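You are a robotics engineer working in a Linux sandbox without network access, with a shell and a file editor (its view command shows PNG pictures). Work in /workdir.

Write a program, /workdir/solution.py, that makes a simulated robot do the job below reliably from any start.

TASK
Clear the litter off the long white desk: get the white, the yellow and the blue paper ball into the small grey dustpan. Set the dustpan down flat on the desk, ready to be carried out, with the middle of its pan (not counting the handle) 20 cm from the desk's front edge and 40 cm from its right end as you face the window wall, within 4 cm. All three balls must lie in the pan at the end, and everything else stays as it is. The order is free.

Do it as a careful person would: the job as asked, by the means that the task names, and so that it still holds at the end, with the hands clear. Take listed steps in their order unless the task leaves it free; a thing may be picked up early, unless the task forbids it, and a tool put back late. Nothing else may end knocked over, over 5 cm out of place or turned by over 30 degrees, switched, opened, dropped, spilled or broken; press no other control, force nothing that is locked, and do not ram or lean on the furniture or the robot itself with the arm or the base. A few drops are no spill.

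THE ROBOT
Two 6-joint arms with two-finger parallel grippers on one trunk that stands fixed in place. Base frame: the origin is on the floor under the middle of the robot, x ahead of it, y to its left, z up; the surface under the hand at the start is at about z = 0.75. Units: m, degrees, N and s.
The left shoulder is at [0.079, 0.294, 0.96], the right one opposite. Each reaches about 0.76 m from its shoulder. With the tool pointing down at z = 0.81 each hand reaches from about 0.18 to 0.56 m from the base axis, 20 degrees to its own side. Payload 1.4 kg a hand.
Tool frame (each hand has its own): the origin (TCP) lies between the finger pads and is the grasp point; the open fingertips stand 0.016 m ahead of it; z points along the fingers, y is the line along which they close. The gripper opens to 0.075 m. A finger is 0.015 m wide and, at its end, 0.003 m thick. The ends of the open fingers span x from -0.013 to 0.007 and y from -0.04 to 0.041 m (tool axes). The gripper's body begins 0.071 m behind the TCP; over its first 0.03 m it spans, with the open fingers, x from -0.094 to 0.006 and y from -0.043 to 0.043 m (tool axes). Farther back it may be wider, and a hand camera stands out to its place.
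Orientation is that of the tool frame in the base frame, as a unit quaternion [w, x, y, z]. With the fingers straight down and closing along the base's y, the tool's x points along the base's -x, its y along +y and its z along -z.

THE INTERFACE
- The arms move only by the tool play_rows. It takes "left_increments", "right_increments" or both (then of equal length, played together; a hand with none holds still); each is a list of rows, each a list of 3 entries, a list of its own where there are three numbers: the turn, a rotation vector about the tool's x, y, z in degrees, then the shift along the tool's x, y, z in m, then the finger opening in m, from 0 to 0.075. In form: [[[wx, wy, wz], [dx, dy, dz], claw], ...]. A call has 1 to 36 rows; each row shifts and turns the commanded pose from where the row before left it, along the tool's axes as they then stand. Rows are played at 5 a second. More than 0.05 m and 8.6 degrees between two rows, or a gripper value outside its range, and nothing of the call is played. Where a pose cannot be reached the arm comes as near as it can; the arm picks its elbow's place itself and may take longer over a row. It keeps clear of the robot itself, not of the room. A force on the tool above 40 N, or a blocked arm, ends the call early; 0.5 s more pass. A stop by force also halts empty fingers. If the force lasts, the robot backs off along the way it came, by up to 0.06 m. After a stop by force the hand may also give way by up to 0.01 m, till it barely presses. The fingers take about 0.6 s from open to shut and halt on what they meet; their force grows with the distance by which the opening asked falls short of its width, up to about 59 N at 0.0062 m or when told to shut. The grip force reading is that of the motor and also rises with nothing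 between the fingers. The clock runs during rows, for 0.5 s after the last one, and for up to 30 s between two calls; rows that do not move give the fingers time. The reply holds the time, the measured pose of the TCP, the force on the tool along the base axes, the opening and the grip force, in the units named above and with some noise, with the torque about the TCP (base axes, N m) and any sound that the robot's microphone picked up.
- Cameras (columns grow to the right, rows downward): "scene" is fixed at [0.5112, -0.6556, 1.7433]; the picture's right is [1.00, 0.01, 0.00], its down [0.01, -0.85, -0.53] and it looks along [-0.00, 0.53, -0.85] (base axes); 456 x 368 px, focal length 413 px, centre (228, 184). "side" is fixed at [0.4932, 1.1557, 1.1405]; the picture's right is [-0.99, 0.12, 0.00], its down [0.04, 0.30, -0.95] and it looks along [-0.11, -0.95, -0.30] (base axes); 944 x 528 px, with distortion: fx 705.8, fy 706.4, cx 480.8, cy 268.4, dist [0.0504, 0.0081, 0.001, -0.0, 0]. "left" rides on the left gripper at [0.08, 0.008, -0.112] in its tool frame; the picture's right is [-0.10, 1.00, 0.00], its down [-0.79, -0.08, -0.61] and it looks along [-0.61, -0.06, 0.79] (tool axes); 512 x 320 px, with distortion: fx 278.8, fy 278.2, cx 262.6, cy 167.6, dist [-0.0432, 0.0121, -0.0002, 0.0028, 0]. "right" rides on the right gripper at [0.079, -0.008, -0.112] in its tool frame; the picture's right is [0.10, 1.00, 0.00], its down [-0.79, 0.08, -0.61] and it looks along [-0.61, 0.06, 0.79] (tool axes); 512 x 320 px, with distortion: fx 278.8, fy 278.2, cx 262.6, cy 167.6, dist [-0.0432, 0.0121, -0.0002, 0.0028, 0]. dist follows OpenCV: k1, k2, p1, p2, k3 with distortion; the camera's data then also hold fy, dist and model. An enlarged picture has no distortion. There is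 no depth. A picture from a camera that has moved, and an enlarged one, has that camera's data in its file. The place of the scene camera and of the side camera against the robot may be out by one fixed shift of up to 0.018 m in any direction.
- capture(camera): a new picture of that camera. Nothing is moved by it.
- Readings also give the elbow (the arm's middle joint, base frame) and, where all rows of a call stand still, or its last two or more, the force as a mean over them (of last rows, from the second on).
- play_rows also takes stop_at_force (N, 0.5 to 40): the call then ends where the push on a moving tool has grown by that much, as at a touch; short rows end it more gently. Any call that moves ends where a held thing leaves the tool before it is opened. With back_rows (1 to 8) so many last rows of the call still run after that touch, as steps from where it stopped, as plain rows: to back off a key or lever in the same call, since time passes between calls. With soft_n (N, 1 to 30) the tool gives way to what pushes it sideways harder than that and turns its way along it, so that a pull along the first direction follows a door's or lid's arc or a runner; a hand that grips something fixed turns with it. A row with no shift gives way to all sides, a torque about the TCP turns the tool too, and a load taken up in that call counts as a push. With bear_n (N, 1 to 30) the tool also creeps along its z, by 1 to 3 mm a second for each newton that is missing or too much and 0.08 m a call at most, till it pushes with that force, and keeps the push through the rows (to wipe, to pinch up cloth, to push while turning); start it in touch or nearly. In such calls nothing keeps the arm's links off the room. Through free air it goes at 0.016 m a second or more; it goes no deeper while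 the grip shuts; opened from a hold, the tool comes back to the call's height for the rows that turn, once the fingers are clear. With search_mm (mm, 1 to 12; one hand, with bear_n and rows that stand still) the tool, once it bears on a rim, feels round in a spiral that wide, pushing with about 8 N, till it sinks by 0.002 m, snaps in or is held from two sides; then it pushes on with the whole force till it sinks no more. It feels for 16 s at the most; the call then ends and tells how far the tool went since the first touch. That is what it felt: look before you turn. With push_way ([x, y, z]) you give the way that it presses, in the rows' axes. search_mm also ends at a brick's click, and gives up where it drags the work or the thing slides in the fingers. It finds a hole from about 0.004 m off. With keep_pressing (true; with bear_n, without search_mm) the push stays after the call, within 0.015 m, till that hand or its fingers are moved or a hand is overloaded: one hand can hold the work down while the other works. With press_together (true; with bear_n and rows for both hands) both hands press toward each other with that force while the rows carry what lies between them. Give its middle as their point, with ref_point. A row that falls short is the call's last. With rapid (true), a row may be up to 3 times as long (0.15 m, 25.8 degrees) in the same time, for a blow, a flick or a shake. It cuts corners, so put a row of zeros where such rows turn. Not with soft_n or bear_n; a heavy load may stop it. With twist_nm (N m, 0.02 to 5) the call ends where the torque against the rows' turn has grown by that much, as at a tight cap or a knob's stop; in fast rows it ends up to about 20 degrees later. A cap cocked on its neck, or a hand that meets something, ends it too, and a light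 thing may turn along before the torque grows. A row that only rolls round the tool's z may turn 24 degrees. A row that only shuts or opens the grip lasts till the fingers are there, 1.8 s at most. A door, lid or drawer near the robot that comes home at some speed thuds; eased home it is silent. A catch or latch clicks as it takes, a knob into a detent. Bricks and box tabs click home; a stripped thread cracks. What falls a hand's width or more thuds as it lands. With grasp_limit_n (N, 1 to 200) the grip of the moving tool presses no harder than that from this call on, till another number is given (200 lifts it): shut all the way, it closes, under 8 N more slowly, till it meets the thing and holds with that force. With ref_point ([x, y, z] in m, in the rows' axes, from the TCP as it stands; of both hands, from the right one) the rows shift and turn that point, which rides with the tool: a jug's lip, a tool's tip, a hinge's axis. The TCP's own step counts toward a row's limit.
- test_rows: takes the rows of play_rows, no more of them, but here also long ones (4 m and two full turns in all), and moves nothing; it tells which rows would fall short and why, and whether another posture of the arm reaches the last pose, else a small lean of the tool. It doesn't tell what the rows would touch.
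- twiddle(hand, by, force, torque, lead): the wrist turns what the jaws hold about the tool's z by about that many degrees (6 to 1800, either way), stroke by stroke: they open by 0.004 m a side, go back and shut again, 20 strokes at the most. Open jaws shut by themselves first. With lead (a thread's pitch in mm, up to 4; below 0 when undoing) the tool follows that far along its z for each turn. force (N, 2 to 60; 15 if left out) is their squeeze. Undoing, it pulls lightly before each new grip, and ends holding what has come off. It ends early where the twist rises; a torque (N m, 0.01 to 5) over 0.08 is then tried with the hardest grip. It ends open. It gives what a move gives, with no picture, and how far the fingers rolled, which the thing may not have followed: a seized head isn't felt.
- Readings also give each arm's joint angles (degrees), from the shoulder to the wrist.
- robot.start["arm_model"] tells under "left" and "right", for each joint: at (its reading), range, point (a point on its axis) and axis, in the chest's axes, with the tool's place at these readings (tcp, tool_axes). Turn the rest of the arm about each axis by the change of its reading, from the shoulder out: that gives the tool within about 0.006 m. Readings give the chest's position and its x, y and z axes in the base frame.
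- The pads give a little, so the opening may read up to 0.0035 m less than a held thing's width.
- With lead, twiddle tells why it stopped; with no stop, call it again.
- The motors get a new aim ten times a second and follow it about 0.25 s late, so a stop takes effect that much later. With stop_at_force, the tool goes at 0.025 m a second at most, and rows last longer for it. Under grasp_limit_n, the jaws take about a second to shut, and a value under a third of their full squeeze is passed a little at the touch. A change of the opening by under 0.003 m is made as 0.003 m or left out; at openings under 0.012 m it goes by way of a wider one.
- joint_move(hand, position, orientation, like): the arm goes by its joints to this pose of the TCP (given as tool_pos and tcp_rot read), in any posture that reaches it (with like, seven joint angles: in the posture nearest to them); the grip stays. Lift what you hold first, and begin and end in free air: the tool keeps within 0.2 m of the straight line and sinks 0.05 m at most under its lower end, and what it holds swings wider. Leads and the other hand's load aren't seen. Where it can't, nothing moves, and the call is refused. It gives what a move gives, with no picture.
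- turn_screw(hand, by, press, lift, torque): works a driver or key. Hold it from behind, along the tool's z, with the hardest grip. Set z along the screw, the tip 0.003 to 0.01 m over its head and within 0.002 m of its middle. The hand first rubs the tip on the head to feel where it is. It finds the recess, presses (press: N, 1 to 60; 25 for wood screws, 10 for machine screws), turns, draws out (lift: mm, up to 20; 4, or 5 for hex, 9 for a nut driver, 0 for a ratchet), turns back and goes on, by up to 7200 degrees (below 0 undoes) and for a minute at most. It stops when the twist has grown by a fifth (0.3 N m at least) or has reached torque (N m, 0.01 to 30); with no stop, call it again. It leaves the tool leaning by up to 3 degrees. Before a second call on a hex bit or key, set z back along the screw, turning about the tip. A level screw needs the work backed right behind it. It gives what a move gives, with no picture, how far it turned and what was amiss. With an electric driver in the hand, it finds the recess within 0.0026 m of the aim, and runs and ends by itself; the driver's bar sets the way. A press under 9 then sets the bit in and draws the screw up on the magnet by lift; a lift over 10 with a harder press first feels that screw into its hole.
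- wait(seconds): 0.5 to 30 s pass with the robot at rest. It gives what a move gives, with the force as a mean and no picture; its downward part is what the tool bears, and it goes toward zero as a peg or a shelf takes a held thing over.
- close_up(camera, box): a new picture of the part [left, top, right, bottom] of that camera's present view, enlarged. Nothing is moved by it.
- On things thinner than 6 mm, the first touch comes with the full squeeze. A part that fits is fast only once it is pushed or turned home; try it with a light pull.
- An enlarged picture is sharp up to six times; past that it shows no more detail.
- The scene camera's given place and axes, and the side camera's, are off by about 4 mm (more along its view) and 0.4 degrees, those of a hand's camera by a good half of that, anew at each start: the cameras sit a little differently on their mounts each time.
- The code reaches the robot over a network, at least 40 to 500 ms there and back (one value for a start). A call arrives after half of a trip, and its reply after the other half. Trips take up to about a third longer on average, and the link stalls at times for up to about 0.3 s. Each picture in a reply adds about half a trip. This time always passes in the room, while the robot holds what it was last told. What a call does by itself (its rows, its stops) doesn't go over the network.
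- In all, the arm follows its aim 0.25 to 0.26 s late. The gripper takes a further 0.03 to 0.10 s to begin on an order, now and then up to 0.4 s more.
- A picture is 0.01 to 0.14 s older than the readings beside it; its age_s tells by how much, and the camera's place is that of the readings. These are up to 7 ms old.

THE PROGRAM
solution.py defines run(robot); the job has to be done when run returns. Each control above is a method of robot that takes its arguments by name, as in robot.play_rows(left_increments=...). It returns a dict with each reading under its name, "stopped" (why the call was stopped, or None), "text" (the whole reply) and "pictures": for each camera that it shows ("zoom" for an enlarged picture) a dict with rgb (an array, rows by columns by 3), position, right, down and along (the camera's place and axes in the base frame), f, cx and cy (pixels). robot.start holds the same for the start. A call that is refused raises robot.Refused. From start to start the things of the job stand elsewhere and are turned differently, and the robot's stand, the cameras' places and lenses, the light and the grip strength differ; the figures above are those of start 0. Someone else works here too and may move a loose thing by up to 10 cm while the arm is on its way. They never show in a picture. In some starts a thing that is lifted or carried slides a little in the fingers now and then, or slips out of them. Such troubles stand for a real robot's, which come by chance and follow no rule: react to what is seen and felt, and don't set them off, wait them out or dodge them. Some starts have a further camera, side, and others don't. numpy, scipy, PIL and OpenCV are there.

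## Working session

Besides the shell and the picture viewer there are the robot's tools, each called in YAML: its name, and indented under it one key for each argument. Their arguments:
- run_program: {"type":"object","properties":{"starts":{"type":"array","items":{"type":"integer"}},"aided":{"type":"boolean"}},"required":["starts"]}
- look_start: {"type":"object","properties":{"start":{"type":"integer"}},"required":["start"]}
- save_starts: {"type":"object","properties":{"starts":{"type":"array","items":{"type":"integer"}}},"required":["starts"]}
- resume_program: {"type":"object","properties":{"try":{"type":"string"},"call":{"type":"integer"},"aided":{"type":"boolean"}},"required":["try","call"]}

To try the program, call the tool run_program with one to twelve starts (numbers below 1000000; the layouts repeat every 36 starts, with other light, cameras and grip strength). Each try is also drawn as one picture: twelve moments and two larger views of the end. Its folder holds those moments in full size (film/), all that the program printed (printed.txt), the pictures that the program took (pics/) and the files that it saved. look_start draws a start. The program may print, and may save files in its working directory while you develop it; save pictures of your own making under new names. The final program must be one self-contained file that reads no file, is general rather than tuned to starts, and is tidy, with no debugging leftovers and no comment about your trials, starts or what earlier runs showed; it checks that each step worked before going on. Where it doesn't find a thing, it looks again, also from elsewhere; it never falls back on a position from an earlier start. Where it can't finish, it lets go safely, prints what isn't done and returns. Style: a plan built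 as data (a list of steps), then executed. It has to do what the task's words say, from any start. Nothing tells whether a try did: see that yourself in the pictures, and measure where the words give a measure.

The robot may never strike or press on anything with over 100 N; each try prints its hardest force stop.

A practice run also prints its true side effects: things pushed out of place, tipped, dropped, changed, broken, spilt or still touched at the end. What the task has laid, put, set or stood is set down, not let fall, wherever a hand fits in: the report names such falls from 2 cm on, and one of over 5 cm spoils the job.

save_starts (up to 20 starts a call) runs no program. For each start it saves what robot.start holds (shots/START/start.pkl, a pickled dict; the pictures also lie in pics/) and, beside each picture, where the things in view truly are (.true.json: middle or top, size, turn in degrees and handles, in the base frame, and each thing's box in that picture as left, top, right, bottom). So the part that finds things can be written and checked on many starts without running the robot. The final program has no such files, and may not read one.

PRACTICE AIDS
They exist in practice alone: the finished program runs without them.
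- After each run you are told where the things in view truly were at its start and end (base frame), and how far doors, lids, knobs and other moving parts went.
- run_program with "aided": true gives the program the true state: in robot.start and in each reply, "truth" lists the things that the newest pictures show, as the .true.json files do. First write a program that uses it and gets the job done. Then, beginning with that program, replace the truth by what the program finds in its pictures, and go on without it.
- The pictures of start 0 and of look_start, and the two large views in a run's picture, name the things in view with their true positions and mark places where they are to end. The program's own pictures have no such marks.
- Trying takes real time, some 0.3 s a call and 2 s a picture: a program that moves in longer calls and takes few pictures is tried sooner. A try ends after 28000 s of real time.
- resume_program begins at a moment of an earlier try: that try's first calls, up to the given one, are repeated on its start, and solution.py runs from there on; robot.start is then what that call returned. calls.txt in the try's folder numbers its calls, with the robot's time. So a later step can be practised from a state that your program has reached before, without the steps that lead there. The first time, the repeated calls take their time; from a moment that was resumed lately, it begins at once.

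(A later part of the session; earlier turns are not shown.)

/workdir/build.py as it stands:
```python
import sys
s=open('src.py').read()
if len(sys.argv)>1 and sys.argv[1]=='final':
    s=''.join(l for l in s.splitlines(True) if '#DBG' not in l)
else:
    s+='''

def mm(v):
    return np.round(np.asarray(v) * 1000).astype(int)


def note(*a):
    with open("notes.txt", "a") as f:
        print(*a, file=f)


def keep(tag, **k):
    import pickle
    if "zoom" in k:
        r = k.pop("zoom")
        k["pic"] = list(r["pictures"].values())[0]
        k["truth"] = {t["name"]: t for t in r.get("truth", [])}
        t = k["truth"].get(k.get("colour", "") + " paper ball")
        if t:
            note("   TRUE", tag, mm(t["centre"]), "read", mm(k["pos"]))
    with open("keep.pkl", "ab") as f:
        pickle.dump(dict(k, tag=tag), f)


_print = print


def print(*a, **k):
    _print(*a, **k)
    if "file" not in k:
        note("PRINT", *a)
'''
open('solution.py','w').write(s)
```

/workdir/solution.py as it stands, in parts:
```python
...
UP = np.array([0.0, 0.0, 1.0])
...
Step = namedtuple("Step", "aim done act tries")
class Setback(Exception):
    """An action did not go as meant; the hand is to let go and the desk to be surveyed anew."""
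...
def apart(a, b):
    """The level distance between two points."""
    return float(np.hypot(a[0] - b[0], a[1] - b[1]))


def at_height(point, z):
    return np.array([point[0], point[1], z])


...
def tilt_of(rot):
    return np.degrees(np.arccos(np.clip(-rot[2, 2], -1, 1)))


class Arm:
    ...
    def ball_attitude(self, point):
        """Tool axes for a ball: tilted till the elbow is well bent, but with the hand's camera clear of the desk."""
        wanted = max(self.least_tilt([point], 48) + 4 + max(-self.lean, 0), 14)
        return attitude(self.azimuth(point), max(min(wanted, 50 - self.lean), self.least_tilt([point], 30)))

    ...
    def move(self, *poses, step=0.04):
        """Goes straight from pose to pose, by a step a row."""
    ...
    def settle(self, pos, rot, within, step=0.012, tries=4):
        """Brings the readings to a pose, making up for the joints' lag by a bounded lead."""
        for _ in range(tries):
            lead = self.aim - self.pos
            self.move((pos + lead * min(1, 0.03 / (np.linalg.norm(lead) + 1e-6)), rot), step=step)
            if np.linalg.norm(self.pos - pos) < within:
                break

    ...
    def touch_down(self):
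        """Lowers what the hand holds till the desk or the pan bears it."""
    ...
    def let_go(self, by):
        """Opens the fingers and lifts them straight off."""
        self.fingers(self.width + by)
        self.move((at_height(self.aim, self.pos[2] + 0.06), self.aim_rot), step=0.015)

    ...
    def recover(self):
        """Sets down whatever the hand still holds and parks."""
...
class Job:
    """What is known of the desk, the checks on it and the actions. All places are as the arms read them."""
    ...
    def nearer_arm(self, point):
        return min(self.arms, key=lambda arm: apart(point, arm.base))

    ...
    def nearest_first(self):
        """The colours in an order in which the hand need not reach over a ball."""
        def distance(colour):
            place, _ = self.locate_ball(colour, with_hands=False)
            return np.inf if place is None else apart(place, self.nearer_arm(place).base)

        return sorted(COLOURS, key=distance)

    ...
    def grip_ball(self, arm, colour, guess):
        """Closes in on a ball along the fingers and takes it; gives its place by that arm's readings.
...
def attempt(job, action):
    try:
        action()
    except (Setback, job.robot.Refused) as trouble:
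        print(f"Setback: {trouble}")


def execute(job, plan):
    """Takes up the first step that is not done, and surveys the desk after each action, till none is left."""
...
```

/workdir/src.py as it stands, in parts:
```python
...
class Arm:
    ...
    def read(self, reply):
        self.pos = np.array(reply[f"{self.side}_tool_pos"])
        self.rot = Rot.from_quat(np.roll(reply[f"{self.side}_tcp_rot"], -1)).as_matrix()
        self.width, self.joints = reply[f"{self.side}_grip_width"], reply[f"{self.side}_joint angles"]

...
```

View /tmp/b.png

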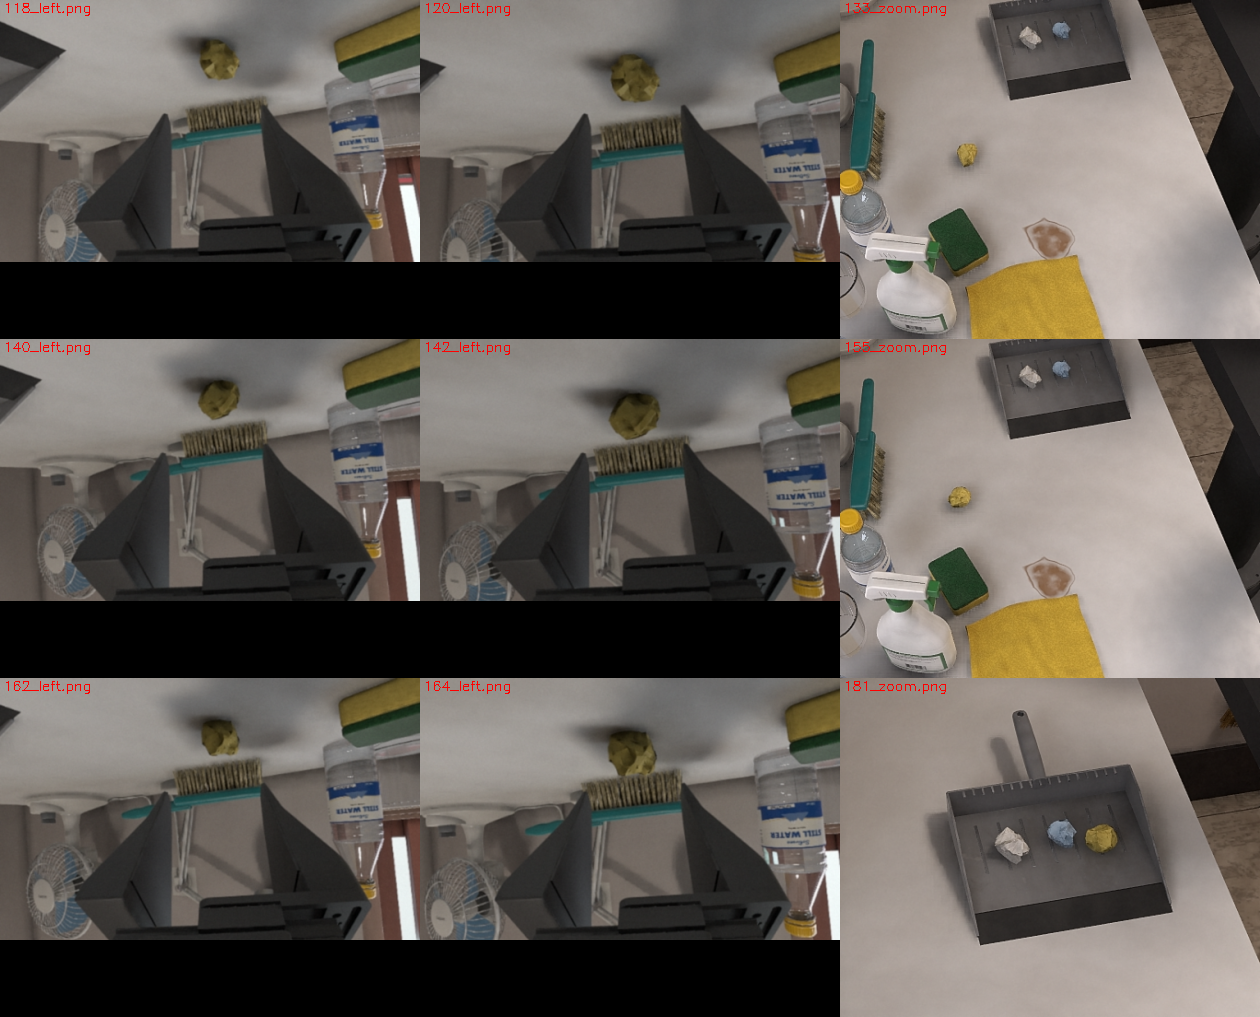

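View /tmp/a.png

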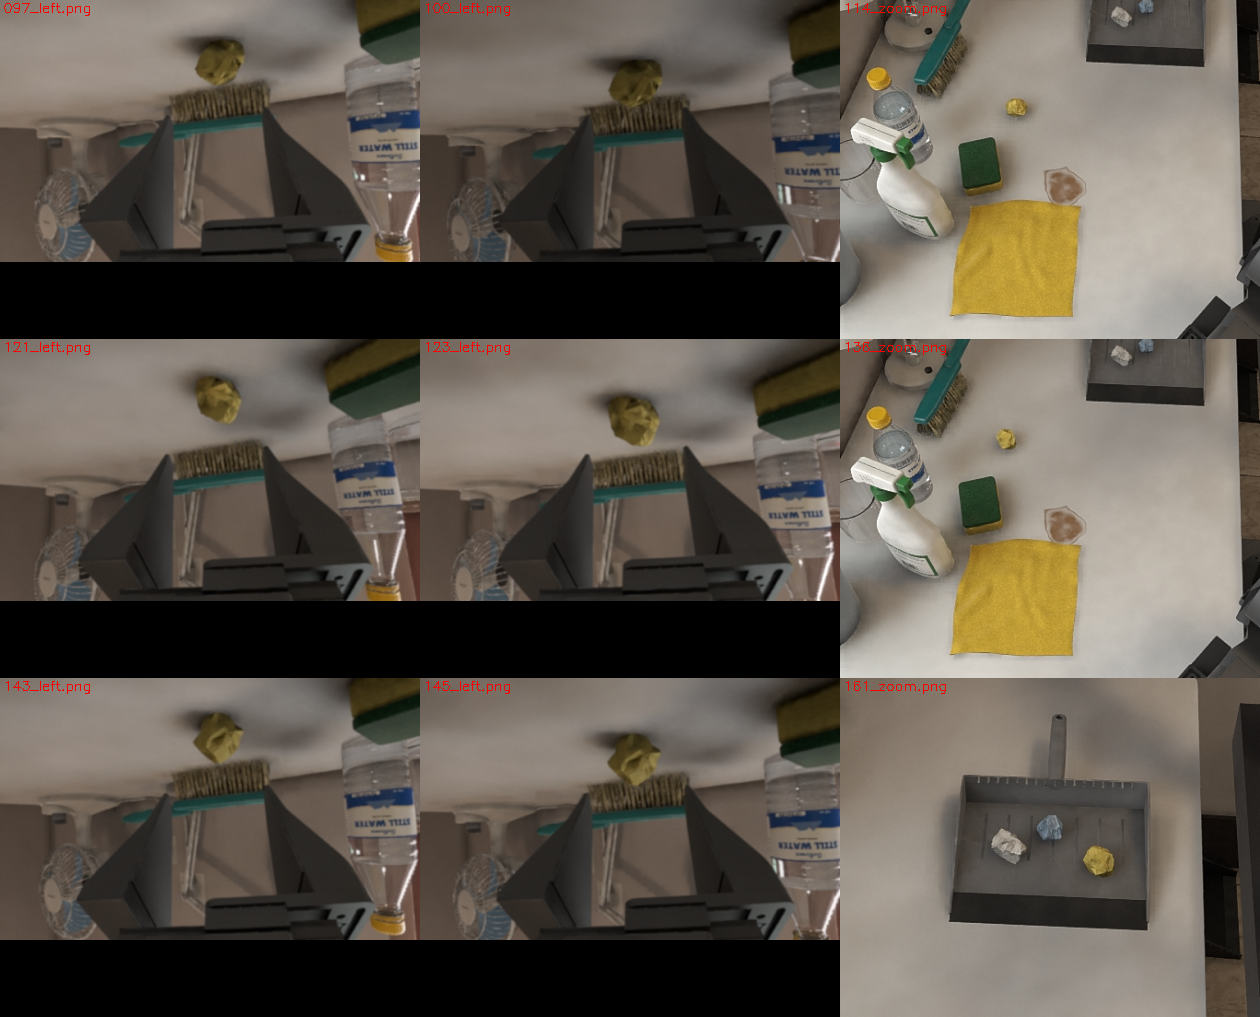

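```bash
cd /workdir; cp solution.py final_v3.py; python build.py; cat > exp4_tail.py <<'E'


def run(robot):
    global REACH_ON
    job = Job(robot)
    attempt(job, job.survey)
    order = job.nearest_first()
    plan = [Step("set the dustpan at its place", job.pan_in_place, job.move_pan, 3)]
    plan += [Step(f"put the {colour} ball into the dustpan", partial(job.ball_in_pan, colour),
                  partial(job.collect, colour), 3) for colour in order[:-1]]
    execute(job, plan)
    colour = order[-1]
    rng = np.random.default_rng(int(abs(robot.start["left_tool_pos"][0] * 1e4 + robot.start["left_contact_force"][0] * 100)))
    def true():
        r = robot.capture(camera="scene")
        t = {t["name"]: t for t in r["truth"]}.get(colour + " paper ball")
        return None if t is None else np.array(t["centre"])
    home = None
    for d in rng.permutation([-6, -3, 0, 3, 6, 9, 12, 16, 20]):
        REACH_ON = (d / 1000,)
        guess = true()
        if guess is None:
            break
        arm = job.nearer_arm(guess)
        out, tilt, w0, w1 = "ok", -1, 0, 0
        try:
            out = "grip"
            ball = job.grip_ball(arm, colour, guess)
            w0, tilt = arm.width, tilt_of(arm.rot)
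            if home is None:
                home = arm.pos.copy()
            out = "lift"
            lifted = arm.pos + 0.045 * UP - 0.03 * at_height(arm.rot[:, 2], 0)
            arm.move((lifted, arm.aim_rot), step=0.015)
            out = "carry"
            p = lifted + [-0.1, -0.03, 0]
            arm.move((p, arm.ball_attitude(p)), step=0.025)
            p = home + 0.03 * UP
            arm.settle(p, arm.ball_attitude(p), within=0.007, step=0.025)
            w1 = arm.width
            if w1 < 0.01:
                raise Setback("gone")
            out = "down"
            arm.touch_down()
            arm.let_go(0.016)
            out = "ok"
        except Setback as t:
            out += " " + str(t)[:60]
            tilt = tilt_of(arm.rot)
        arm.recover()
        after = true()
        note("EXP", colour, "d", d, "tilt %.0f" % tilt, "r", mm(apart(guess, arm.base)), "w", mm(w0), mm(w1), "moved", None if after is None else mm(after - guess), out)
E
cat exp4_tail.py >> solution.py; python -m py_compile solution.py; grep -h "tilt" runs/022_start1{32,33,34,35,36,37,38,39,40,41,42,43}/notes.txt | grep -c view; for r in runs/019* runs/020* runs/022*; do echo -n "$(( ${r##*start} % 36 )):"; grep -B1 "ball width" $r/notes.txt | grep -o "tilt [0-9]*" | cut -c6- | tr '\n' ',' ; echo -n " "; done
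```

```text
190
0:14,30,32, 1:14,15,53, 2:15,14,15, 3:16,20,40, 4:14,14,19, 5:14,15,15,14, 6:30,56,56, 7:14,32,38,15, 8:15,15,14,34, 9:15,39,21, 10:15,16,49, 11:15,21,42, 12:18,36,50, 13:15,15,22, 14:14,14,15,14,14,23,25, 15:26,48,50, 16:15,21,40, 17:14,24,34,40, 18:15,15,38, 19:14,29,52, 20:15,15,35, 21:14,40,46,49, 22:14,14,18,36, 23:14,29,45, 24:18,31,49, 25:15,14,19, 26:14,43,43, 27:14,14,25, 28:15,33,54, 29:14,22,51, 30:15,28,49, 31:14,14,14, 32:20,47,53, 33:14,33,47, 34:14,40,46, 35:20,21,51, 
```

run_program:
  starts: [2017,2019,2022,2026,2028,2031,2035,2040,2044,2045,2046,2048]
  aided: true

```text
start 2017: the program ran to its end; ended at 448 s after 300 calls; force stops 0; side effects: none; picture: runs/024_start2017/film.png
truly, at the start (base frame, m): white paper ball middle [0.474, 0.075, 0.766], turned -155.0 degrees; dustpan top [0.514, -0.251, 0.755], turned 106.0 degrees; yellow paper ball middle [0.658, 0.007, 0.766], turned 88.0 degrees; blue paper ball middle [0.526, 0.177, 0.766], turned -44.0 degrees; small dustpan middle [0.524, -0.288, 0.782], turned 106.0 degrees; long desk top top [0.57, -0.07, 0.75], turned -90.0 degrees; yellow dust cloth middle [0.565, 0.315, 0.751], its own corners [[0.461, 0.404, 0.751], [0.474, 0.217, 0.751], [0.66, 0.235, 0.758], [0.649, 0.419, 0.751]], 96% lying open; spray cleaner trigger middle [0.696, 0.277, 0.975], turned to -0.0 degrees (shut 0.0, open 20.0)
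truly, at the end (base frame, m): white paper ball middle [0.451, -0.251, 0.77], turned 174.0 degrees; dustpan top [0.397, -0.255, 0.755], turned 92.0 degrees; yellow paper ball middle [0.669, -0.007, 0.766], turned -140.0 degrees; blue paper ball middle [0.414, -0.274, 0.768], turned -101.0 degrees; small dustpan middle [0.398, -0.293, 0.782], turned 92.0 degrees; long desk top top [0.57, -0.07, 0.75], turned -90.0 degrees; yellow dust cloth middle [0.565, 0.315, 0.751], its own corners [[0.461, 0.404, 0.751], [0.474, 0.217, 0.751], [0.66, 0.235, 0.758], [0.649, 0.419, 0.751]], 96% lying open
truly, parts that move: spray cleaner trigger turns from 0 (shut) to 20 (open) degrees: -0 at the start, -0 to -0 on the way, -0 at the end; desk fan speed dial turns from 0 (shut) to 120 (open) degrees: 0 at the start, 0 to 0 on the way, 0 at the end; desk fan vanes turns from 0 (shut) to 180 (open) degrees: 0 at the start, 0 to 0 on the way, 0 at the end; desk lamp switch slides from 0 (shut) to 2 (open) mm: -0 at the start, -0 to -0 on the way, -0 at the end

start 2019: the program ran to its end; ended at 426 s after 290 calls; force stops 0; side effects: none; picture: runs/024_start2019/film.png
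truly, at the start (base frame, m): white paper ball middle [0.561, 0.176, 0.766], turned 179.0 degrees; dustpan top [0.601, -0.102, 0.755], turned 10.0 degrees; yellow paper ball middle [0.645, 0.101, 0.766], turned -174.0 degrees; blue paper ball middle [0.591, 0.273, 0.766], turned 10.0 degrees; small dustpan middle [0.564, -0.109, 0.782], turned 10.0 degrees; long desk top top [0.62, 0.03, 0.75], turned -90.0 degrees; yellow dust cloth middle [0.615, 0.415, 0.751], its own corners [[0.511, 0.504, 0.751], [0.524, 0.317, 0.751], [0.71, 0.335, 0.758], [0.699, 0.519, 0.751]], 96% lying open
truly, at the end (base frame, m): white paper ball middle [0.501, -0.138, 0.77], turned 149.0 degrees; dustpan top [0.451, -0.147, 0.755], turned 91.0 degrees; yellow paper ball middle [0.677, 0.096, 0.766], turned 143.0 degrees; blue paper ball middle [0.435, -0.16, 0.769], turned -35.0 degrees; small dustpan middle [0.451, -0.185, 0.782], turned 91.0 degrees; long desk top top [0.62, 0.03, 0.75], turned -90.0 degrees
truly, parts that move: desk fan speed dial turns from 0 (shut) to 120 (open) degrees: 0 at the start, 0 to 0 on the way, 0 at the end; desk lamp switch slides from 0 (shut) to 2 (open) mm: -0 at the start, -0 to -0 on the way, -0 at the end; desk fan vanes turns from 0 (shut) to 180 (open) degrees: 0 at the start, 0 to 0 on the way, 0 at the end; spray cleaner trigger turns from 0 (shut) to 20 (open) degrees: -0 at the start, -0 to -0 on the way, -0 at the end; blue chest top drawer slides from 0 (shut) to 280 (open) mm: 0 at the start, 0 to 0 on the way, 0 at the end

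start 2022: the program ran to its end; ended at 484 s after 299 calls; force stops 0; side effects: none; picture: runs/024_start2022/film.png
truly, at the start (base frame, m): white paper ball middle [0.549, 0.049, 0.766], turned 116.0 degrees; dustpan top [0.552, -0.181, 0.755], turned 94.0 degrees; yellow paper ball middle [0.667, 0.023, 0.766], turned -116.0 degrees; blue paper ball middle [0.69, 0.101, 0.766], turned -65.0 degrees; small dustpan middle [0.555, -0.219, 0.782], turned 94.0 degrees; long desk top top [0.57, -0.02, 0.75], turned -90.0 degrees; yellow dust cloth middle [0.565, 0.365, 0.751], its own corners [[0.461, 0.454, 0.751], [0.474, 0.267, 0.751], [0.66, 0.285, 0.758], [0.649, 0.469, 0.751]], 96% lying open; spray cleaner trigger middle [0.696, 0.327, 0.975], turned to -0.0 degrees (shut 0.0, open 20.0)
truly, at the end (base frame, m): white paper ball middle [0.45, -0.191, 0.77], turned 93.0 degrees; dustpan top [0.392, -0.204, 0.755], turned 91.0 degrees; yellow paper ball middle [0.685, 0.015, 0.766], turned -17.0 degrees; blue paper ball middle [0.393, -0.202, 0.77], turned -104.0 degrees; small dustpan middle [0.392, -0.242, 0.782], turned 91.0 degrees; long desk top top [0.57, -0.02, 0.75], turned -90.0 degrees; yellow dust cloth middle [0.565, 0.365, 0.751], its own corners [[0.461, 0.454, 0.751], [0.474, 0.267, 0.751], [0.66, 0.285, 0.758], [0.649, 0.469, 0.751]], 96% lying open
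truly, parts that move: spray cleaner trigger turns from 0 (shut) to 20 (open) degrees: -0 at the start, -0 to -0 on the way, -0 at the end; desk fan speed dial turns from 0 (shut) to 120 (open) degrees: 0 at the start, 0 to 0 on the way, 0 at the end; desk fan vanes turns from 0 (shut) to 180 (open) degrees: 0 at the start, 0 to 0 on the way, 0 at the end; desk lamp switch slides from 0 (shut) to 2 (open) mm: -0 at the start, -0 to -0 on the way, -0 at the end

start 2026: the program ran to its end; ended at 438 s after 297 calls; force stops 0; side effects: none; picture: runs/024_start2026/film.png
truly, at the start (base frame, m): white paper ball middle [0.496, 0.05, 0.766], turned -55.0 degrees; dustpan top [0.481, -0.232, 0.755], turned -8.0 degrees; yellow paper ball middle [0.644, 0.005, 0.766], turned -46.0 degrees; blue paper ball middle [0.562, 0.187, 0.766], turned -31.0 degrees; small dustpan middle [0.444, -0.227, 0.782], turned -8.0 degrees; long desk top top [0.57, -0.02, 0.75], turned -90.0 degrees; yellow dust cloth middle [0.565, 0.365, 0.751], its own corners [[0.461, 0.454, 0.751], [0.474, 0.267, 0.751], [0.66, 0.285, 0.758], [0.649, 0.469, 0.751]], 96% lying open; spray cleaner trigger middle [0.696, 0.327, 0.975], turned to -0.0 degrees (shut 0.0, open 20.0)
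truly, at the end (base frame, m): white paper ball middle [0.454, -0.198, 0.77], turned -79.0 degrees; dustpan top [0.401, -0.2, 0.755], turned 91.0 degrees; yellow paper ball middle [0.674, 0.005, 0.763], turned -36.0 degrees; blue paper ball middle [0.392, -0.219, 0.769], turned -72.0 degrees; small dustpan middle [0.402, -0.238, 0.782], turned 91.0 degrees; long desk top top [0.57, -0.02, 0.75], turned -90.0 degrees; yellow dust cloth middle [0.565, 0.365, 0.751], its own corners [[0.461, 0.454, 0.751], [0.474, 0.267, 0.751], [0.66, 0.285, 0.758], [0.649, 0.469, 0.751]], 96% lying open
truly, parts that move: spray cleaner trigger turns from 0 (shut) to 20 (open) degrees: -0 at the start, -0 to -0 on the way, -0 at the end; desk fan speed dial turns from 0 (shut) to 120 (open) degrees: 0 at the start, 0 to 0 on the way, 0 at the end; desk fan vanes turns from 0 (shut) to 180 (open) degrees: 0 at the start, 0 to 0 on the way, 0 at the end; desk lamp switch slides from 0 (shut) to 2 (open) mm: -0 at the start, -0 to -0 on the way, -0 at the end

start 2028: the program ran to its end; ended at 523 s after 296 calls; force stops 0; side effects: none; picture: runs/024_start2028/film.png
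truly, at the start (base frame, m): white paper ball middle [0.565, 0.268, 0.766], turned 83.0 degrees; dustpan top [0.56, -0.132, 0.755], turned -6.0 degrees; yellow paper ball middle [0.599, 0.073, 0.766], turned -150.0 degrees; blue paper ball middle [0.687, 0.172, 0.766], turned 6.0 degrees; small dustpan middle [0.522, -0.128, 0.782], turned -6.0 degrees; long desk top top [0.57, 0.03, 0.75], turned -90.0 degrees; yellow dust cloth middle [0.565, 0.415, 0.751], its own corners [[0.461, 0.504, 0.751], [0.474, 0.317, 0.751], [0.66, 0.335, 0.758], [0.649, 0.519, 0.751]], 96% lying open; spray cleaner trigger middle [0.696, 0.377, 0.975], turned to -0.0 degrees (shut 0.0, open 20.0)
truly, at the end (base frame, m): white paper ball middle [0.459, -0.148, 0.77], turned 35.0 degrees; dustpan top [0.403, -0.163, 0.755], turned 91.0 degrees; yellow paper ball middle [0.399, -0.171, 0.77], turned 179.0 degrees; blue paper ball middle [0.697, 0.17, 0.766], turned -5.0 degrees; small dustpan middle [0.404, -0.201, 0.782], turned 91.0 degrees; long desk top top [0.57, 0.03, 0.75], turned -90.0 degrees; yellow dust cloth middle [0.565, 0.415, 0.751], its own corners [[0.461, 0.504, 0.751], [0.474, 0.317, 0.751], [0.66, 0.335, 0.758], [0.649, 0.519, 0.751]], 96% lying open
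truly, parts that move: spray cleaner trigger turns from 0 (shut) to 20 (open) degrees: -0 at the start, -0 to -0 on the way, -0 at the end; desk fan speed dial turns from 0 (shut) to 120 (open) degrees: 0 at the start, 0 to 0 on the way, 0 at the end; desk lamp switch slides from 0 (shut) to 2 (open) mm: -0 at the start, -0 to -0 on the way, -0 at the end; desk fan vanes turns from 0 (shut) to 180 (open) degrees: 0 at the start, 0 to 0 on the way, 0 at the end; blue chest top drawer slides from 0 (shut) to 280 (open) mm: 0 at the start, 0 to 0 on the way, 0 at the end

start 2031: the program ran to its end; ended at 499 s after 304 calls; force stops 0; side effects: none; picture: runs/024_start2031/film.png
truly, at the start (base frame, m): white paper ball middle [0.557, 0.073, 0.766], turned 162.0 degrees; dustpan top [0.543, -0.215, 0.755], turned 2.0 degrees; yellow paper ball middle [0.626, -0.005, 0.766], turned 68.0 degrees; blue paper ball middle [0.667, 0.058, 0.766], turned -88.0 degrees; small dustpan middle [0.505, -0.217, 0.782], turned 2.0 degrees; long desk top top [0.62, -0.02, 0.75], turned -90.0 degrees; yellow dust cloth middle [0.615, 0.365, 0.751], its own corners [[0.511, 0.454, 0.751], [0.524, 0.267, 0.751], [0.71, 0.285, 0.758], [0.699, 0.469, 0.751]], 96% lying open
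truly, at the end (base frame, m): white paper ball middle [0.493, -0.2, 0.77], turned 139.0 degrees; dustpan top [0.438, -0.202, 0.755], turned 90.0 degrees; yellow paper ball middle [0.438, -0.206, 0.77], turned 31.0 degrees; blue paper ball middle [0.663, 0.056, 0.765], turned -121.0 degrees; small dustpan middle [0.438, -0.24, 0.782], turned 90.0 degrees; long desk top top [0.62, -0.02, 0.75], turned -90.0 degrees
truly, parts that move: desk fan speed dial turns from 0 (shut) to 120 (open) degrees: 0 at the start, 0 to 0 on the way, 0 at the end; desk fan vanes turns from 0 (shut) to 180 (open) degrees: 0 at the start, 0 to 0 on the way, 0 at the end; spray cleaner trigger turns from 0 (shut) to 20 (open) degrees: -0 at the start, -0 to -0 on the way, -0 at the end; desk lamp switch slides from 0 (shut) to 2 (open) mm: -0 at the start, -0 to -0 on the way, -0 at the end

start 2035: the program ran to its end; ended at 504 s after 313 calls; force stops 0; side effects: none; picture: runs/024_start2035/film.png
truly, at the start (base frame, m): white paper ball middle [0.482, 0.153, 0.766], turned 20.0 degrees; dustpan top [0.521, -0.181, 0.755], turned 6.0 degrees; yellow paper ball middle [0.545, 0.025, 0.766], turned -130.0 degrees; blue paper ball middle [0.676, 0.096, 0.766], turned -17.0 degrees; small dustpan middle [0.483, -0.185, 0.782], turned 6.0 degrees; long desk top top [0.57, -0.02, 0.75], turned -90.0 degrees; yellow dust cloth middle [0.565, 0.365, 0.751], its own corners [[0.461, 0.454, 0.751], [0.474, 0.267, 0.751], [0.66, 0.285, 0.758], [0.649, 0.469, 0.751]], 96% lying open; spray cleaner trigger middle [0.696, 0.327, 0.975], turned to -0.0 degrees (shut 0.0, open 20.0)
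truly, at the end (base frame, m): white paper ball middle [0.451, -0.202, 0.77], turned -55.0 degrees; dustpan top [0.394, -0.206, 0.755], turned 90.0 degrees; yellow paper ball middle [0.394, -0.214, 0.77], turned -160.0 degrees; blue paper ball middle [0.66, 0.095, 0.766], turned -3.0 degrees; small dustpan middle [0.394, -0.244, 0.782], turned 90.0 degrees; long desk top top [0.57, -0.02, 0.75], turned -90.0 degrees; yellow dust cloth middle [0.565, 0.365, 0.751], its own corners [[0.461, 0.454, 0.751], [0.474, 0.267, 0.751], [0.66, 0.285, 0.758], [0.649, 0.469, 0.751]], 96% lying open
truly, parts that move: spray cleaner trigger turns from 0 (shut) to 20 (open) degrees: -0 at the start, -0 to -0 on the way, -0 at the end; desk fan speed dial turns from 0 (shut) to 120 (open) degrees: 0 at the start, 0 to 0 on the way, 0 at the end; desk fan vanes turns from 0 (shut) to 180 (open) degrees: 0 at the start, 0 to 0 on the way, 0 at the end; desk lamp switch slides from 0 (shut) to 2 (open) mm: -0 at the start, -0 to -0 on the way, -0 at the end

start 2040: the program ran to its end; ended at 440 s after 288 calls; force stops 0; side effects: none; picture: runs/024_start2040/film.png
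truly, at the start (base frame, m): white paper ball middle [0.539, 0.125, 0.766], turned 160.0 degrees; dustpan top [0.58, -0.198, 0.755], turned 85.0 degrees; yellow paper ball middle [0.642, 0.043, 0.766], turned 114.0 degrees; blue paper ball middle [0.604, 0.132, 0.766], turned -63.0 degrees; small dustpan middle [0.577, -0.236, 0.782], turned 85.0 degrees; long desk top top [0.62, 0.03, 0.75], turned -90.0 degrees; yellow dust cloth middle [0.615, 0.415, 0.751], its own corners [[0.511, 0.504, 0.751], [0.524, 0.317, 0.751], [0.71, 0.335, 0.758], [0.699, 0.519, 0.751]], 96% lying open
truly, at the end (base frame, m): white paper ball middle [0.503, -0.146, 0.77], turned 147.0 degrees; dustpan top [0.444, -0.15, 0.755], turned 91.0 degrees; yellow paper ball middle [0.652, 0.044, 0.766], turned 158.0 degrees; blue paper ball middle [0.44, -0.159, 0.769], turned -94.0 degrees; small dustpan middle [0.445, -0.188, 0.782], turned 91.0 degrees; long desk top top [0.62, 0.03, 0.75], turned -90.0 degrees; yellow dust cloth middle [0.615, 0.415, 0.751], its own corners [[0.511, 0.504, 0.751], [0.524, 0.317, 0.751], [0.71, 0.335, 0.758], [0.699, 0.519, 0.751]], 96% lying open
truly, parts that move: desk fan speed dial turns from 0 (shut) to 120 (open) degrees: 0 at the start, 0 to 0 on the way, 0 at the end; desk fan vanes turns from 0 (shut) to 180 (open) degrees: 0 at the start, 0 to 0 on the way, 0 at the end; desk lamp switch slides from 0 (shut) to 2 (open) mm: -0 at the start, -0 to -0 on the way, -0 at the end; spray cleaner trigger turns from 0 (shut) to 20 (open) degrees: -0 at the start, -0 to -0 on the way, -0 at the end; blue chest top drawer slides from 0 (shut) to 280 (open) mm: 0 at the start, 0 to 0 on the way, 0 at the end

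start 2044: the program ran to its end; ended at 468 s after 292 calls; force stops 0; side effects: none; picture: runs/024_start2044/film.png
truly, at the start (base frame, m): white paper ball middle [0.532, 0.23, 0.766], turned 133.0 degrees; dustpan top [0.487, -0.176, 0.755], turned -13.0 degrees; yellow paper ball middle [0.586, 0.089, 0.766], turned -79.0 degrees; blue paper ball middle [0.7, 0.119, 0.766], turned 113.0 degrees; small dustpan middle [0.451, -0.167, 0.782], turned -13.0 degrees; long desk top top [0.57, 0.03, 0.75], turned -90.0 degrees; yellow dust cloth middle [0.565, 0.415, 0.751], its own corners [[0.461, 0.504, 0.751], [0.474, 0.317, 0.751], [0.66, 0.335, 0.758], [0.649, 0.519, 0.751]], 96% lying open; spray cleaner trigger middle [0.696, 0.377, 0.975], turned to -0.0 degrees (shut 0.0, open 20.0)
truly, at the end (base frame, m): white paper ball middle [0.464, -0.131, 0.77], turned 93.0 degrees; dustpan top [0.407, -0.15, 0.755], turned 91.0 degrees; yellow paper ball middle [0.413, -0.155, 0.77], turned -94.0 degrees; blue paper ball middle [0.707, 0.118, 0.765], turned -52.0 degrees; small dustpan middle [0.408, -0.188, 0.782], turned 91.0 degrees; long desk top top [0.57, 0.03, 0.75], turned -90.0 degrees; yellow dust cloth middle [0.565, 0.415, 0.751], its own corners [[0.461, 0.504, 0.751], [0.474, 0.317, 0.751], [0.66, 0.335, 0.758], [0.649, 0.519, 0.751]], 96% lying open
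truly, parts that move: spray cleaner trigger turns from 0 (shut) to 20 (open) degrees: -0 at the start, -0 to -0 on the way, -0 at the end; desk fan speed dial turns from 0 (shut) to 120 (open) degrees: 0 at the start, 0 to 0 on the way, 0 at the end; desk fan vanes turns from 0 (shut) to 180 (open) degrees: 0 at the start, 0 to 0 on the way, 0 at the end; desk lamp switch slides from 0 (shut) to 2 (open) mm: -0 at the start, -0 to -0 on the way, -0 at the end; blue chest top drawer slides from 0 (shut) to 280 (open) mm: 0 at the start, 0 to 0 on the way, 0 at the end

start 2045: the program ran to its end; ended at 479 s after 296 calls; force stops 0; side effects: none; picture: runs/024_start2045/film.png
truly, at the start (base frame, m): white paper ball middle [0.499, 0.123, 0.766], turned -62.0 degrees; dustpan top [0.489, -0.146, 0.755], turned 81.0 degrees; yellow paper ball middle [0.686, 0.048, 0.766], turned 61.0 degrees; blue paper ball middle [0.577, 0.144, 0.766], turned 51.0 degrees; small dustpan middle [0.483, -0.183, 0.782], turned 81.0 degrees; long desk top top [0.57, 0.03, 0.75], turned -90.0 degrees; yellow dust cloth middle [0.565, 0.415, 0.751], its own corners [[0.461, 0.504, 0.751], [0.474, 0.317, 0.751], [0.66, 0.335, 0.758], [0.649, 0.519, 0.751]], 96% lying open; spray cleaner trigger middle [0.696, 0.377, 0.975], turned to -0.0 degrees (shut 0.0, open 20.0)
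truly, at the end (base frame, m): white paper ball middle [0.457, -0.149, 0.77], turned -97.0 degrees; dustpan top [0.397, -0.154, 0.755], turned 92.0 degrees; yellow paper ball middle [0.7, 0.045, 0.766], turned -8.0 degrees; blue paper ball middle [0.39, -0.159, 0.77], turned 14.0 degrees; small dustpan middle [0.398, -0.192, 0.782], turned 92.0 degrees; long desk top top [0.57, 0.03, 0.75], turned -90.0 degrees; yellow dust cloth middle [0.565, 0.415, 0.751], its own corners [[0.461, 0.504, 0.751], [0.474, 0.317, 0.751], [0.66, 0.335, 0.758], [0.649, 0.519, 0.751]], 96% lying open
truly, parts that move: spray cleaner trigger turns from 0 (shut) to 20 (open) degrees: -0 at the start, -0 to -0 on the way, -0 at the end; desk fan speed dial turns from 0 (shut) to 120 (open) degrees: 0 at the start, 0 to 0 on the way, 0 at the end; desk fan vanes turns from 0 (shut) to 180 (open) degrees: 0 at the start, 0 to 0 on the way, 0 at the end; desk lamp switch slides from 0 (shut) to 2 (open) mm: -0 at the start, -0 to -0 on the way, -0 at the end

start 2046: the program ran to its end; ended at 470 s after 303 calls; force stops 0; side effects: none; picture: runs/024_start2046/film.png
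truly, at the start (base frame, m): white paper ball middle [0.532, 0.206, 0.766], turned -4.0 degrees; dustpan top [0.616, -0.078, 0.755], turned -7.0 degrees; yellow paper ball middle [0.705, 0.158, 0.766], turned -46.0 degrees; blue paper ball middle [0.619, 0.333, 0.766], turned 94.0 degrees; small dustpan middle [0.579, -0.073, 0.782], turned -7.0 degrees; long desk top top [0.62, 0.08, 0.75], turned -90.0 degrees
truly, at the end (base frame, m): white paper ball middle [0.487, -0.107, 0.77], turned -32.0 degrees; dustpan top [0.44, -0.104, 0.755], turned 91.0 degrees; yellow paper ball middle [0.718, 0.161, 0.766], turned -113.0 degrees; blue paper ball middle [0.423, -0.115, 0.769], turned 39.0 degrees; small dustpan middle [0.441, -0.142, 0.782], turned 91.0 degrees; long desk top top [0.62, 0.08, 0.75], turned -90.0 degrees; yellow dust cloth middle [0.615, 0.465, 0.751], its own corners [[0.511, 0.554, 0.751], [0.524, 0.367, 0.751], [0.71, 0.385, 0.758], [0.699, 0.569, 0.751]], 96% lying open
truly, parts that move: desk lamp switch slides from 0 (shut) to 2 (open) mm: -0 at the start, -0 to -0 on the way, -0 at the end; desk fan speed dial turns from 0 (shut) to 120 (open) degrees: 0 at the start, 0 to 0 on the way, 0 at the end; desk fan vanes turns from 0 (shut) to 180 (open) degrees: 0 at the start, 0 to 0 on the way, 0 at the end; spray cleaner trigger turns from 0 (shut) to 20 (open) degrees: -0 at the start, -0 to -0 on the way, -0 at the end

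start 2048: the program ran to its end; ended at 491 s after 311 calls; force stops 0; side effects: none; picture: runs/024_start2048/film.png
truly, at the start (base frame, m): white paper ball middle [0.587, 0.207, 0.766], turned 41.0 degrees; dustpan top [0.66, -0.142, 0.755], turned 90.0 degrees; yellow paper ball middle [0.656, 0.034, 0.766], turned 12.0 degrees; blue paper ball middle [0.721, 0.141, 0.766], turned -40.0 degrees; small dustpan middle [0.66, -0.18, 0.782], turned 90.0 degrees; long desk top top [0.62, 0.03, 0.75], turned -90.0 degrees; yellow dust cloth middle [0.615, 0.415, 0.751], its own corners [[0.511, 0.504, 0.751], [0.524, 0.317, 0.751], [0.71, 0.335, 0.758], [0.699, 0.519, 0.751]], 96% lying open
truly, at the end (base frame, m): white paper ball middle [0.488, -0.16, 0.77], turned -43.0 degrees; dustpan top [0.446, -0.157, 0.755], turned 89.0 degrees; yellow paper ball middle [0.445, -0.177, 0.769], turned -35.0 degrees; blue paper ball middle [0.758, 0.102, 0.764], turned 18.0 degrees; small dustpan middle [0.445, -0.195, 0.782], turned 89.0 degrees; long desk top top [0.62, 0.03, 0.75], turned -90.0 degrees
truly, parts that move: desk fan speed dial turns from 0 (shut) to 120 (open) degrees: 0 at the start, 0 to 0 on the way, 0 at the end; desk fan vanes turns from 0 (shut) to 180 (open) degrees: 0 at the start, 0 to 0 on the way, 0 at the end; desk lamp switch slides from 0 (shut) to 2 (open) mm: -0 at the start, -0 to -0 on the way, -0 at the end; spray cleaner trigger turns from 0 (shut) to 20 (open) degrees: -0 at the start, -0 to -0 on the way, -0 at the end
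Setback: the dustpan's handle is not where it was
The left arm is held up: stopped in row 8 (left hand): the arm was blocked; the commanded pose is now the measured one
```

```bash
cd /workdir; grep -H EXP runs/024*/notes.txt | sed 's/runs.024_start//; s/.notes.txt:EXP//; s/stopped in //; s/(left hand): //' | sort -k4,4n -s | cut -c1-110
```

```text
2017 yellow d -6 tilt 57 r 703 w 32 28 moved [-16 -26   0] ok
2019 yellow d -6 tilt 44 r 634 w 0 0 moved [16 -3  0] grip the fingers missed the yellow ball
2022 yellow d -6 tilt 56 r 685 w 26 24 moved [13 -6  0] ok
2026 yellow d -6 tilt 48 r 650 w 28 26 moved [ 28 -13   0] ok
2028 blue d -6 tilt 51 r 636 w 23 23 moved [ 8 -8  0] ok
2031 blue d -6 tilt 48 r 643 w 0 0 moved [15 -9 -1] grip the fingers missed the blue ball
2035 blue d -6 tilt 49 r 651 w 22 22 moved [ 4 -4  0] ok
2040 yellow d -6 tilt 45 r 636 w 0 0 moved [14  0  0] grip the fingers missed the yellow ball
2044 blue d -6 tilt 18 r 500 w 27 27 moved [160 -56   0] ok
2045 yellow d -6 tilt 51 r 671 w 0 0 moved [16 -5  0] grip the fingers missed the yellow ball
2046 yellow d -6 tilt 49 r 674 w 0 0 moved [15 -5  0] grip row 2 the held thing left the tool; 
2048 blue d -6 tilt 61 r 727 w 0 0 moved [0 0 0] grip the fingers missed the blue ball
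2017 yellow d -3 tilt 52 r 687 w 0 0 moved [26 20  0] grip the fingers missed the yellow ball
2019 yellow d -3 tilt 46 r 640 w 0 0 moved [ 17 -13   0] grip the fingers missed the yellow ball
2022 yellow d -3 tilt 56 r 674 w 0 0 moved [ 19 -14   0] grip row 1 the held thing left the tool; 
2026 yellow d -3 tilt 50 r 671 w 0 0 moved [15  1 -3] grip the fingers missed the yellow ball
2028 blue d -3 tilt 49 r 631 w 24 23 moved [14 -5  0] ok
2031 blue d -3 tilt 49 r 661 w 29 29 moved [-3  5  0] ok
2035 blue d -3 tilt 45 r 637 w 25 24 moved [ 19 -20   0] ok
2040 yellow d -3 tilt 50 r 647 w 0 0 moved [26 -6  0] grip the fingers missed the yellow ball
2044 blue d -3 tilt 54 r 661 w 26 26 moved [10 -7  0] ok
2045 yellow d -3 tilt 51 r 666 w 0 0 moved [17 -8  0] grip the fingers missed the yellow ball
2046 yellow d -3 tilt 53 r 690 w 29 29 moved [-16   9   0] ok
2048 blue d -3 tilt 55 r 704 w 16 0 moved [ 16 -31  -1] carry row 7 the held thing left the tool; 
2017 yellow d 0 tilt 53 r 666 w 0 0 moved [ 18 -10   0] grip the fingers missed the yellow ball
2019 yellow d 0 tilt 42 r 626 w 27 26 moved [10 -7  0] ok
2022 yellow d 0 tilt 55 r 699 w 27 25 moved [-10   5   0] ok
2026 yellow d 0 tilt 50 r 668 w 0 0 moved [17  6  0] grip the fingers missed the yellow ball
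2028 blue d 0 tilt 51 r 639 w 24 24 moved [11 -1  0] ok
2031 blue d 0 tilt 49 r 653 w 31 28 moved [ 0 -3  0] ok
2035 blue d 0 tilt 49 r 649 w 23 21 moved [24  2 -1] ok
2040 yellow d 0 tilt 50 r 643 w 25 25 moved [ 2 -2  0] ok
2044 blue d 0 tilt 54 r 665 w 27 27 moved [-1  4  0] ok
2045 yellow d 0 tilt 51 r 678 w 25 24 moved [10 -5  0] ok
2046 yellow d 0 tilt 49 r 668 w 25 25 moved [16 -4  0] ok
2048 blue d 0 tilt 48 r 680 w 0 0 moved [ 24 -10  -1] grip the fingers missed the blue ball
2017 yellow d 3 tilt 53 r 675 w 31 30 moved [ 25 -11   0] ok
2019 yellow d 3 tilt 47 r 638 w 25 25 moved [ 0 -4  0] ok
2022 yellow d 3 tilt 56 r 683 w 28 26 moved [ 1 -2  0] ok
2026 yellow d 3 tilt 49 r 649 w 25 23 moved [18 -9  0] ok
2028 blue d 3 tilt 50 r 640 w 24 24 moved [-3 -4  0] ok
2031 blue d 3 tilt 50 r 655 w 32 29 moved [ 9 -2  0] ok
2035 blue d 3 tilt 43 r 625 w 25 24 moved [ 24 -14   0] ok
2040 yellow d 3 tilt 50 r 649 w 26 25 moved [ 3 -1  0] ok
2044 blue d 3 tilt 54 r 663 w 27 27 moved [ 1 -1  0] ok
2045 yellow d 3 tilt 51 r 675 w 32 27 moved [19 -4  0] ok
2046 yellow d 3 tilt 51 r 685 w 26 26 moved [-17   2   0] ok
2048 blue d 3 tilt 64 r 727 w 0 0 moved [-2  0  0] grip row 1 the held thing left the tool; 
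2017 yellow d 6 tilt 53 r 694 w 27 26 moved [-2  8  0] ok
2019 yellow d 6 tilt 49 r 660 w 27 25 moved [-20  23   0] ok
2022 yellow d 6 tilt 56 r 675 w 27 26 moved [10 -6  0] ok
2026 yellow d 6 tilt 49 r 654 w 28 25 moved [10 -7  0] ok
2028 blue d 6 tilt 53 r 645 w 24 23 moved [-11   6   0] ok
2031 blue d 6 tilt 50 r 656 w 30 29 moved [-5  1  0] ok
2035 blue d 6 tilt 45 r 630 w 24 23 moved [19 -9  0] ok
2040 yellow d 6 tilt 48 r 643 w 26 26 moved [ 7 -3  0] ok
2044 blue d 6 tilt 54 r 670 w 29 25 moved [-5  7  0] ok
2045 yellow d 6 tilt 50 r 687 w 28 25 moved [-8  1  0] ok
2046 yellow d 6 tilt 50 r 660 w 26 26 moved [8 1 0] ok
2048 blue d 6 tilt 56 r 727 w 0 0 moved [0 0 0] grip the blue ball is not where it was
2017 yellow d 9 tilt 53 r 685 w 28 26 moved [ 3 -1  0] ok
2019 yellow d 9 tilt 42 r 626 w 26 26 moved [13  0  0] ok
2022 yellow d 9 tilt 56 r 680 w 26 26 moved [ 3 -1  0] ok
2026 yellow d 9 tilt 51 r 685 w 36 35 moved [-22  24   0] ok
2028 blue d 9 tilt 53 r 645 w 24 22 moved [-9  4  0] ok
2031 blue d 9 tilt 49 r 651 w 29 29 moved [-1 -1  0] ok
2035 blue d 9 tilt 51 r 656 w 24 24 moved [-23   1   1] ok
2040 yellow d 9 tilt 52 r 673 w 26 26 moved [-30   8   0] ok
2044 blue d 9 tilt 24 r 524 w 0 0 moved [-22   7   0] grip the fingers missed the blue ball
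2045 yellow d 9 tilt 51 r 685 w 25 26 moved [-13   7   0] ok
2046 yellow d 9 tilt 50 r 669 w 26 25 moved [5 0 0] ok
2048 blue d 9 tilt 56 r 727 w 0 0 moved [0 0 0] grip the blue ball is not where it was
2017 yellow d 12 tilt 52 r 684 w 31 29 moved [0 3 0] ok
2019 yellow d 12 tilt 45 r 628 w 27 25 moved [-3 -4  0] ok
2022 yellow d 12 tilt 55 r 667 w 31 31 moved [ 7 -2  0] ok
2026 yellow d 12 tilt 49 r 652 w 25 24 moved [-4  0  0] ok
2028 blue d 12 tilt 46 r 627 w 24 24 moved [12 -1  0] ok
2031 blue d 12 tilt 50 r 664 w 31 28 moved [-11   7   0] ok
2035 blue d 12 tilt 52 r 661 w 26 24 moved [-28  30   0] ok
2040 yellow d 12 tilt 48 r 639 w 25 25 moved [ 4 -2  0] ok
2044 blue d 12 tilt 40 r 589 w 0 0 moved [-57  38   0] grip row 2 the held thing left the tool; 
2045 yellow d 12 tilt 51 r 671 w 27 25 moved [ 7 -1  0] ok
2046 yellow d 12 tilt 50 r 655 w 26 25 moved [14 -5  0] ok
2048 blue d 12 tilt 64 r 705 w 0 0 moved [-1  2  0] grip the fingers missed the blue ball
2017 yellow d 16 tilt 55 r 695 w 32 29 moved [-20   3   0] ok
2019 yellow d 16 tilt 43 r 618 w 26 24 moved [ 7 -3  0] ok
2022 yellow d 16 tilt 56 r 697 w 26 26 moved [-15  10   0] ok
2026 yellow d 16 tilt 50 r 665 w 32 30 moved [-16   4   0] ok
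2028 blue d 16 tilt 49 r 633 w 24 21 moved [-6  1  0] ok
2031 blue d 16 tilt 49 r 651 w 31 28 moved [ 0 -3  0] ok
2035 blue d 16 tilt 52 r 671 w 25 23 moved [-34   6   0] ok
2040 yellow d 16 tilt 50 r 651 w 25 25 moved [-4  1  0] ok
2044 blue d 16 tilt 54 r 663 w 28 26 moved [-2  1  0] ok
2045 yellow d 16 tilt 51 r 679 w 26 25 moved [-8  3  0] ok
2046 yellow d 16 tilt 50 r 667 w 25 25 moved [-2  3  0] ok
2048 blue d 16 tilt 57 r 725 w 0 0 moved [0 0 0] grip the blue ball is not where it was
2017 yellow d 20 tilt 55 r 697 w 25 24 moved [-23   0   0] ok
2019 yellow d 20 tilt 47 r 637 w 26 24 moved [-8  6  0] ok
2022 yellow d 20 tilt 56 r 688 w 28 25 moved [-10   8   0] ok
2026 yellow d 20 tilt 49 r 664 w 25 23 moved [-16  -6   0] ok
2028 blue d 20 tilt 50 r 638 w 25 22 moved [-6  6  0] ok
2031 blue d 20 tilt 50 r 652 w 28 28 moved [-8  3  0] ok
2035 blue d 20 tilt 52 r 652 w 25 24 moved [-21   7   0] ok
2040 yellow d 20 tilt 52 r 652 w 25 25 moved [-12   6   0] ok
2044 blue d 20 tilt 54 r 664 w 24 0 moved [-77   6  -1] carry row 5 the held thing left the tool; 
2045 yellow d 20 tilt 51 r 694 w 30 29 moved [-26   9   0] ok
2046 yellow d 20 tilt 50 r 665 w 26 24 moved [-10   2   0] ok
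2048 blue d 20 tilt 62 r 704 w 0 0 moved [0 0 0] grip the fingers missed the blue ball
```

```bash
cd /workdir; sed -i 's/^IN_TILTED_HAND = .*/IN_TILTED_HAND = np.array([0.001, 0.0, 0.0045])/' src.py; python build.py; python - <<'E'
s=open('exp4_tail.py').read()
s=s.replace("for colour in order[:-1]]","for colour in order[:which]]").replace("colour = order[-1]","colour = order[which]")
s=s.replace("    order = job.nearest_first()\n","""    order = job.nearest_first()
    dist = {t["name"].split()[0]: apart(t["centre"], job.left.base) for t in robot.start["truth"] if "paper ball" in t["name"]}
    which = 1 if 0.5 < dist.get(order[1], 0) < 0.61 else 0
""")
s=s.replace("[-6, -3, 0, 3, 6, 9, 12, 16, 20]","[-15, -12, -8, -4, 0, 3, 6, 9, 13]")
s=s.replace("p = lifted + [-0.1, -0.03, 0]","p = lifted + [-0.06, -0.03, 0]")
open('exp5_tail.py','w').write(s)
E
cat exp5_tail.py >> solution.py; python -m py_compile solution.py && echo ok
```

```text
ok
```

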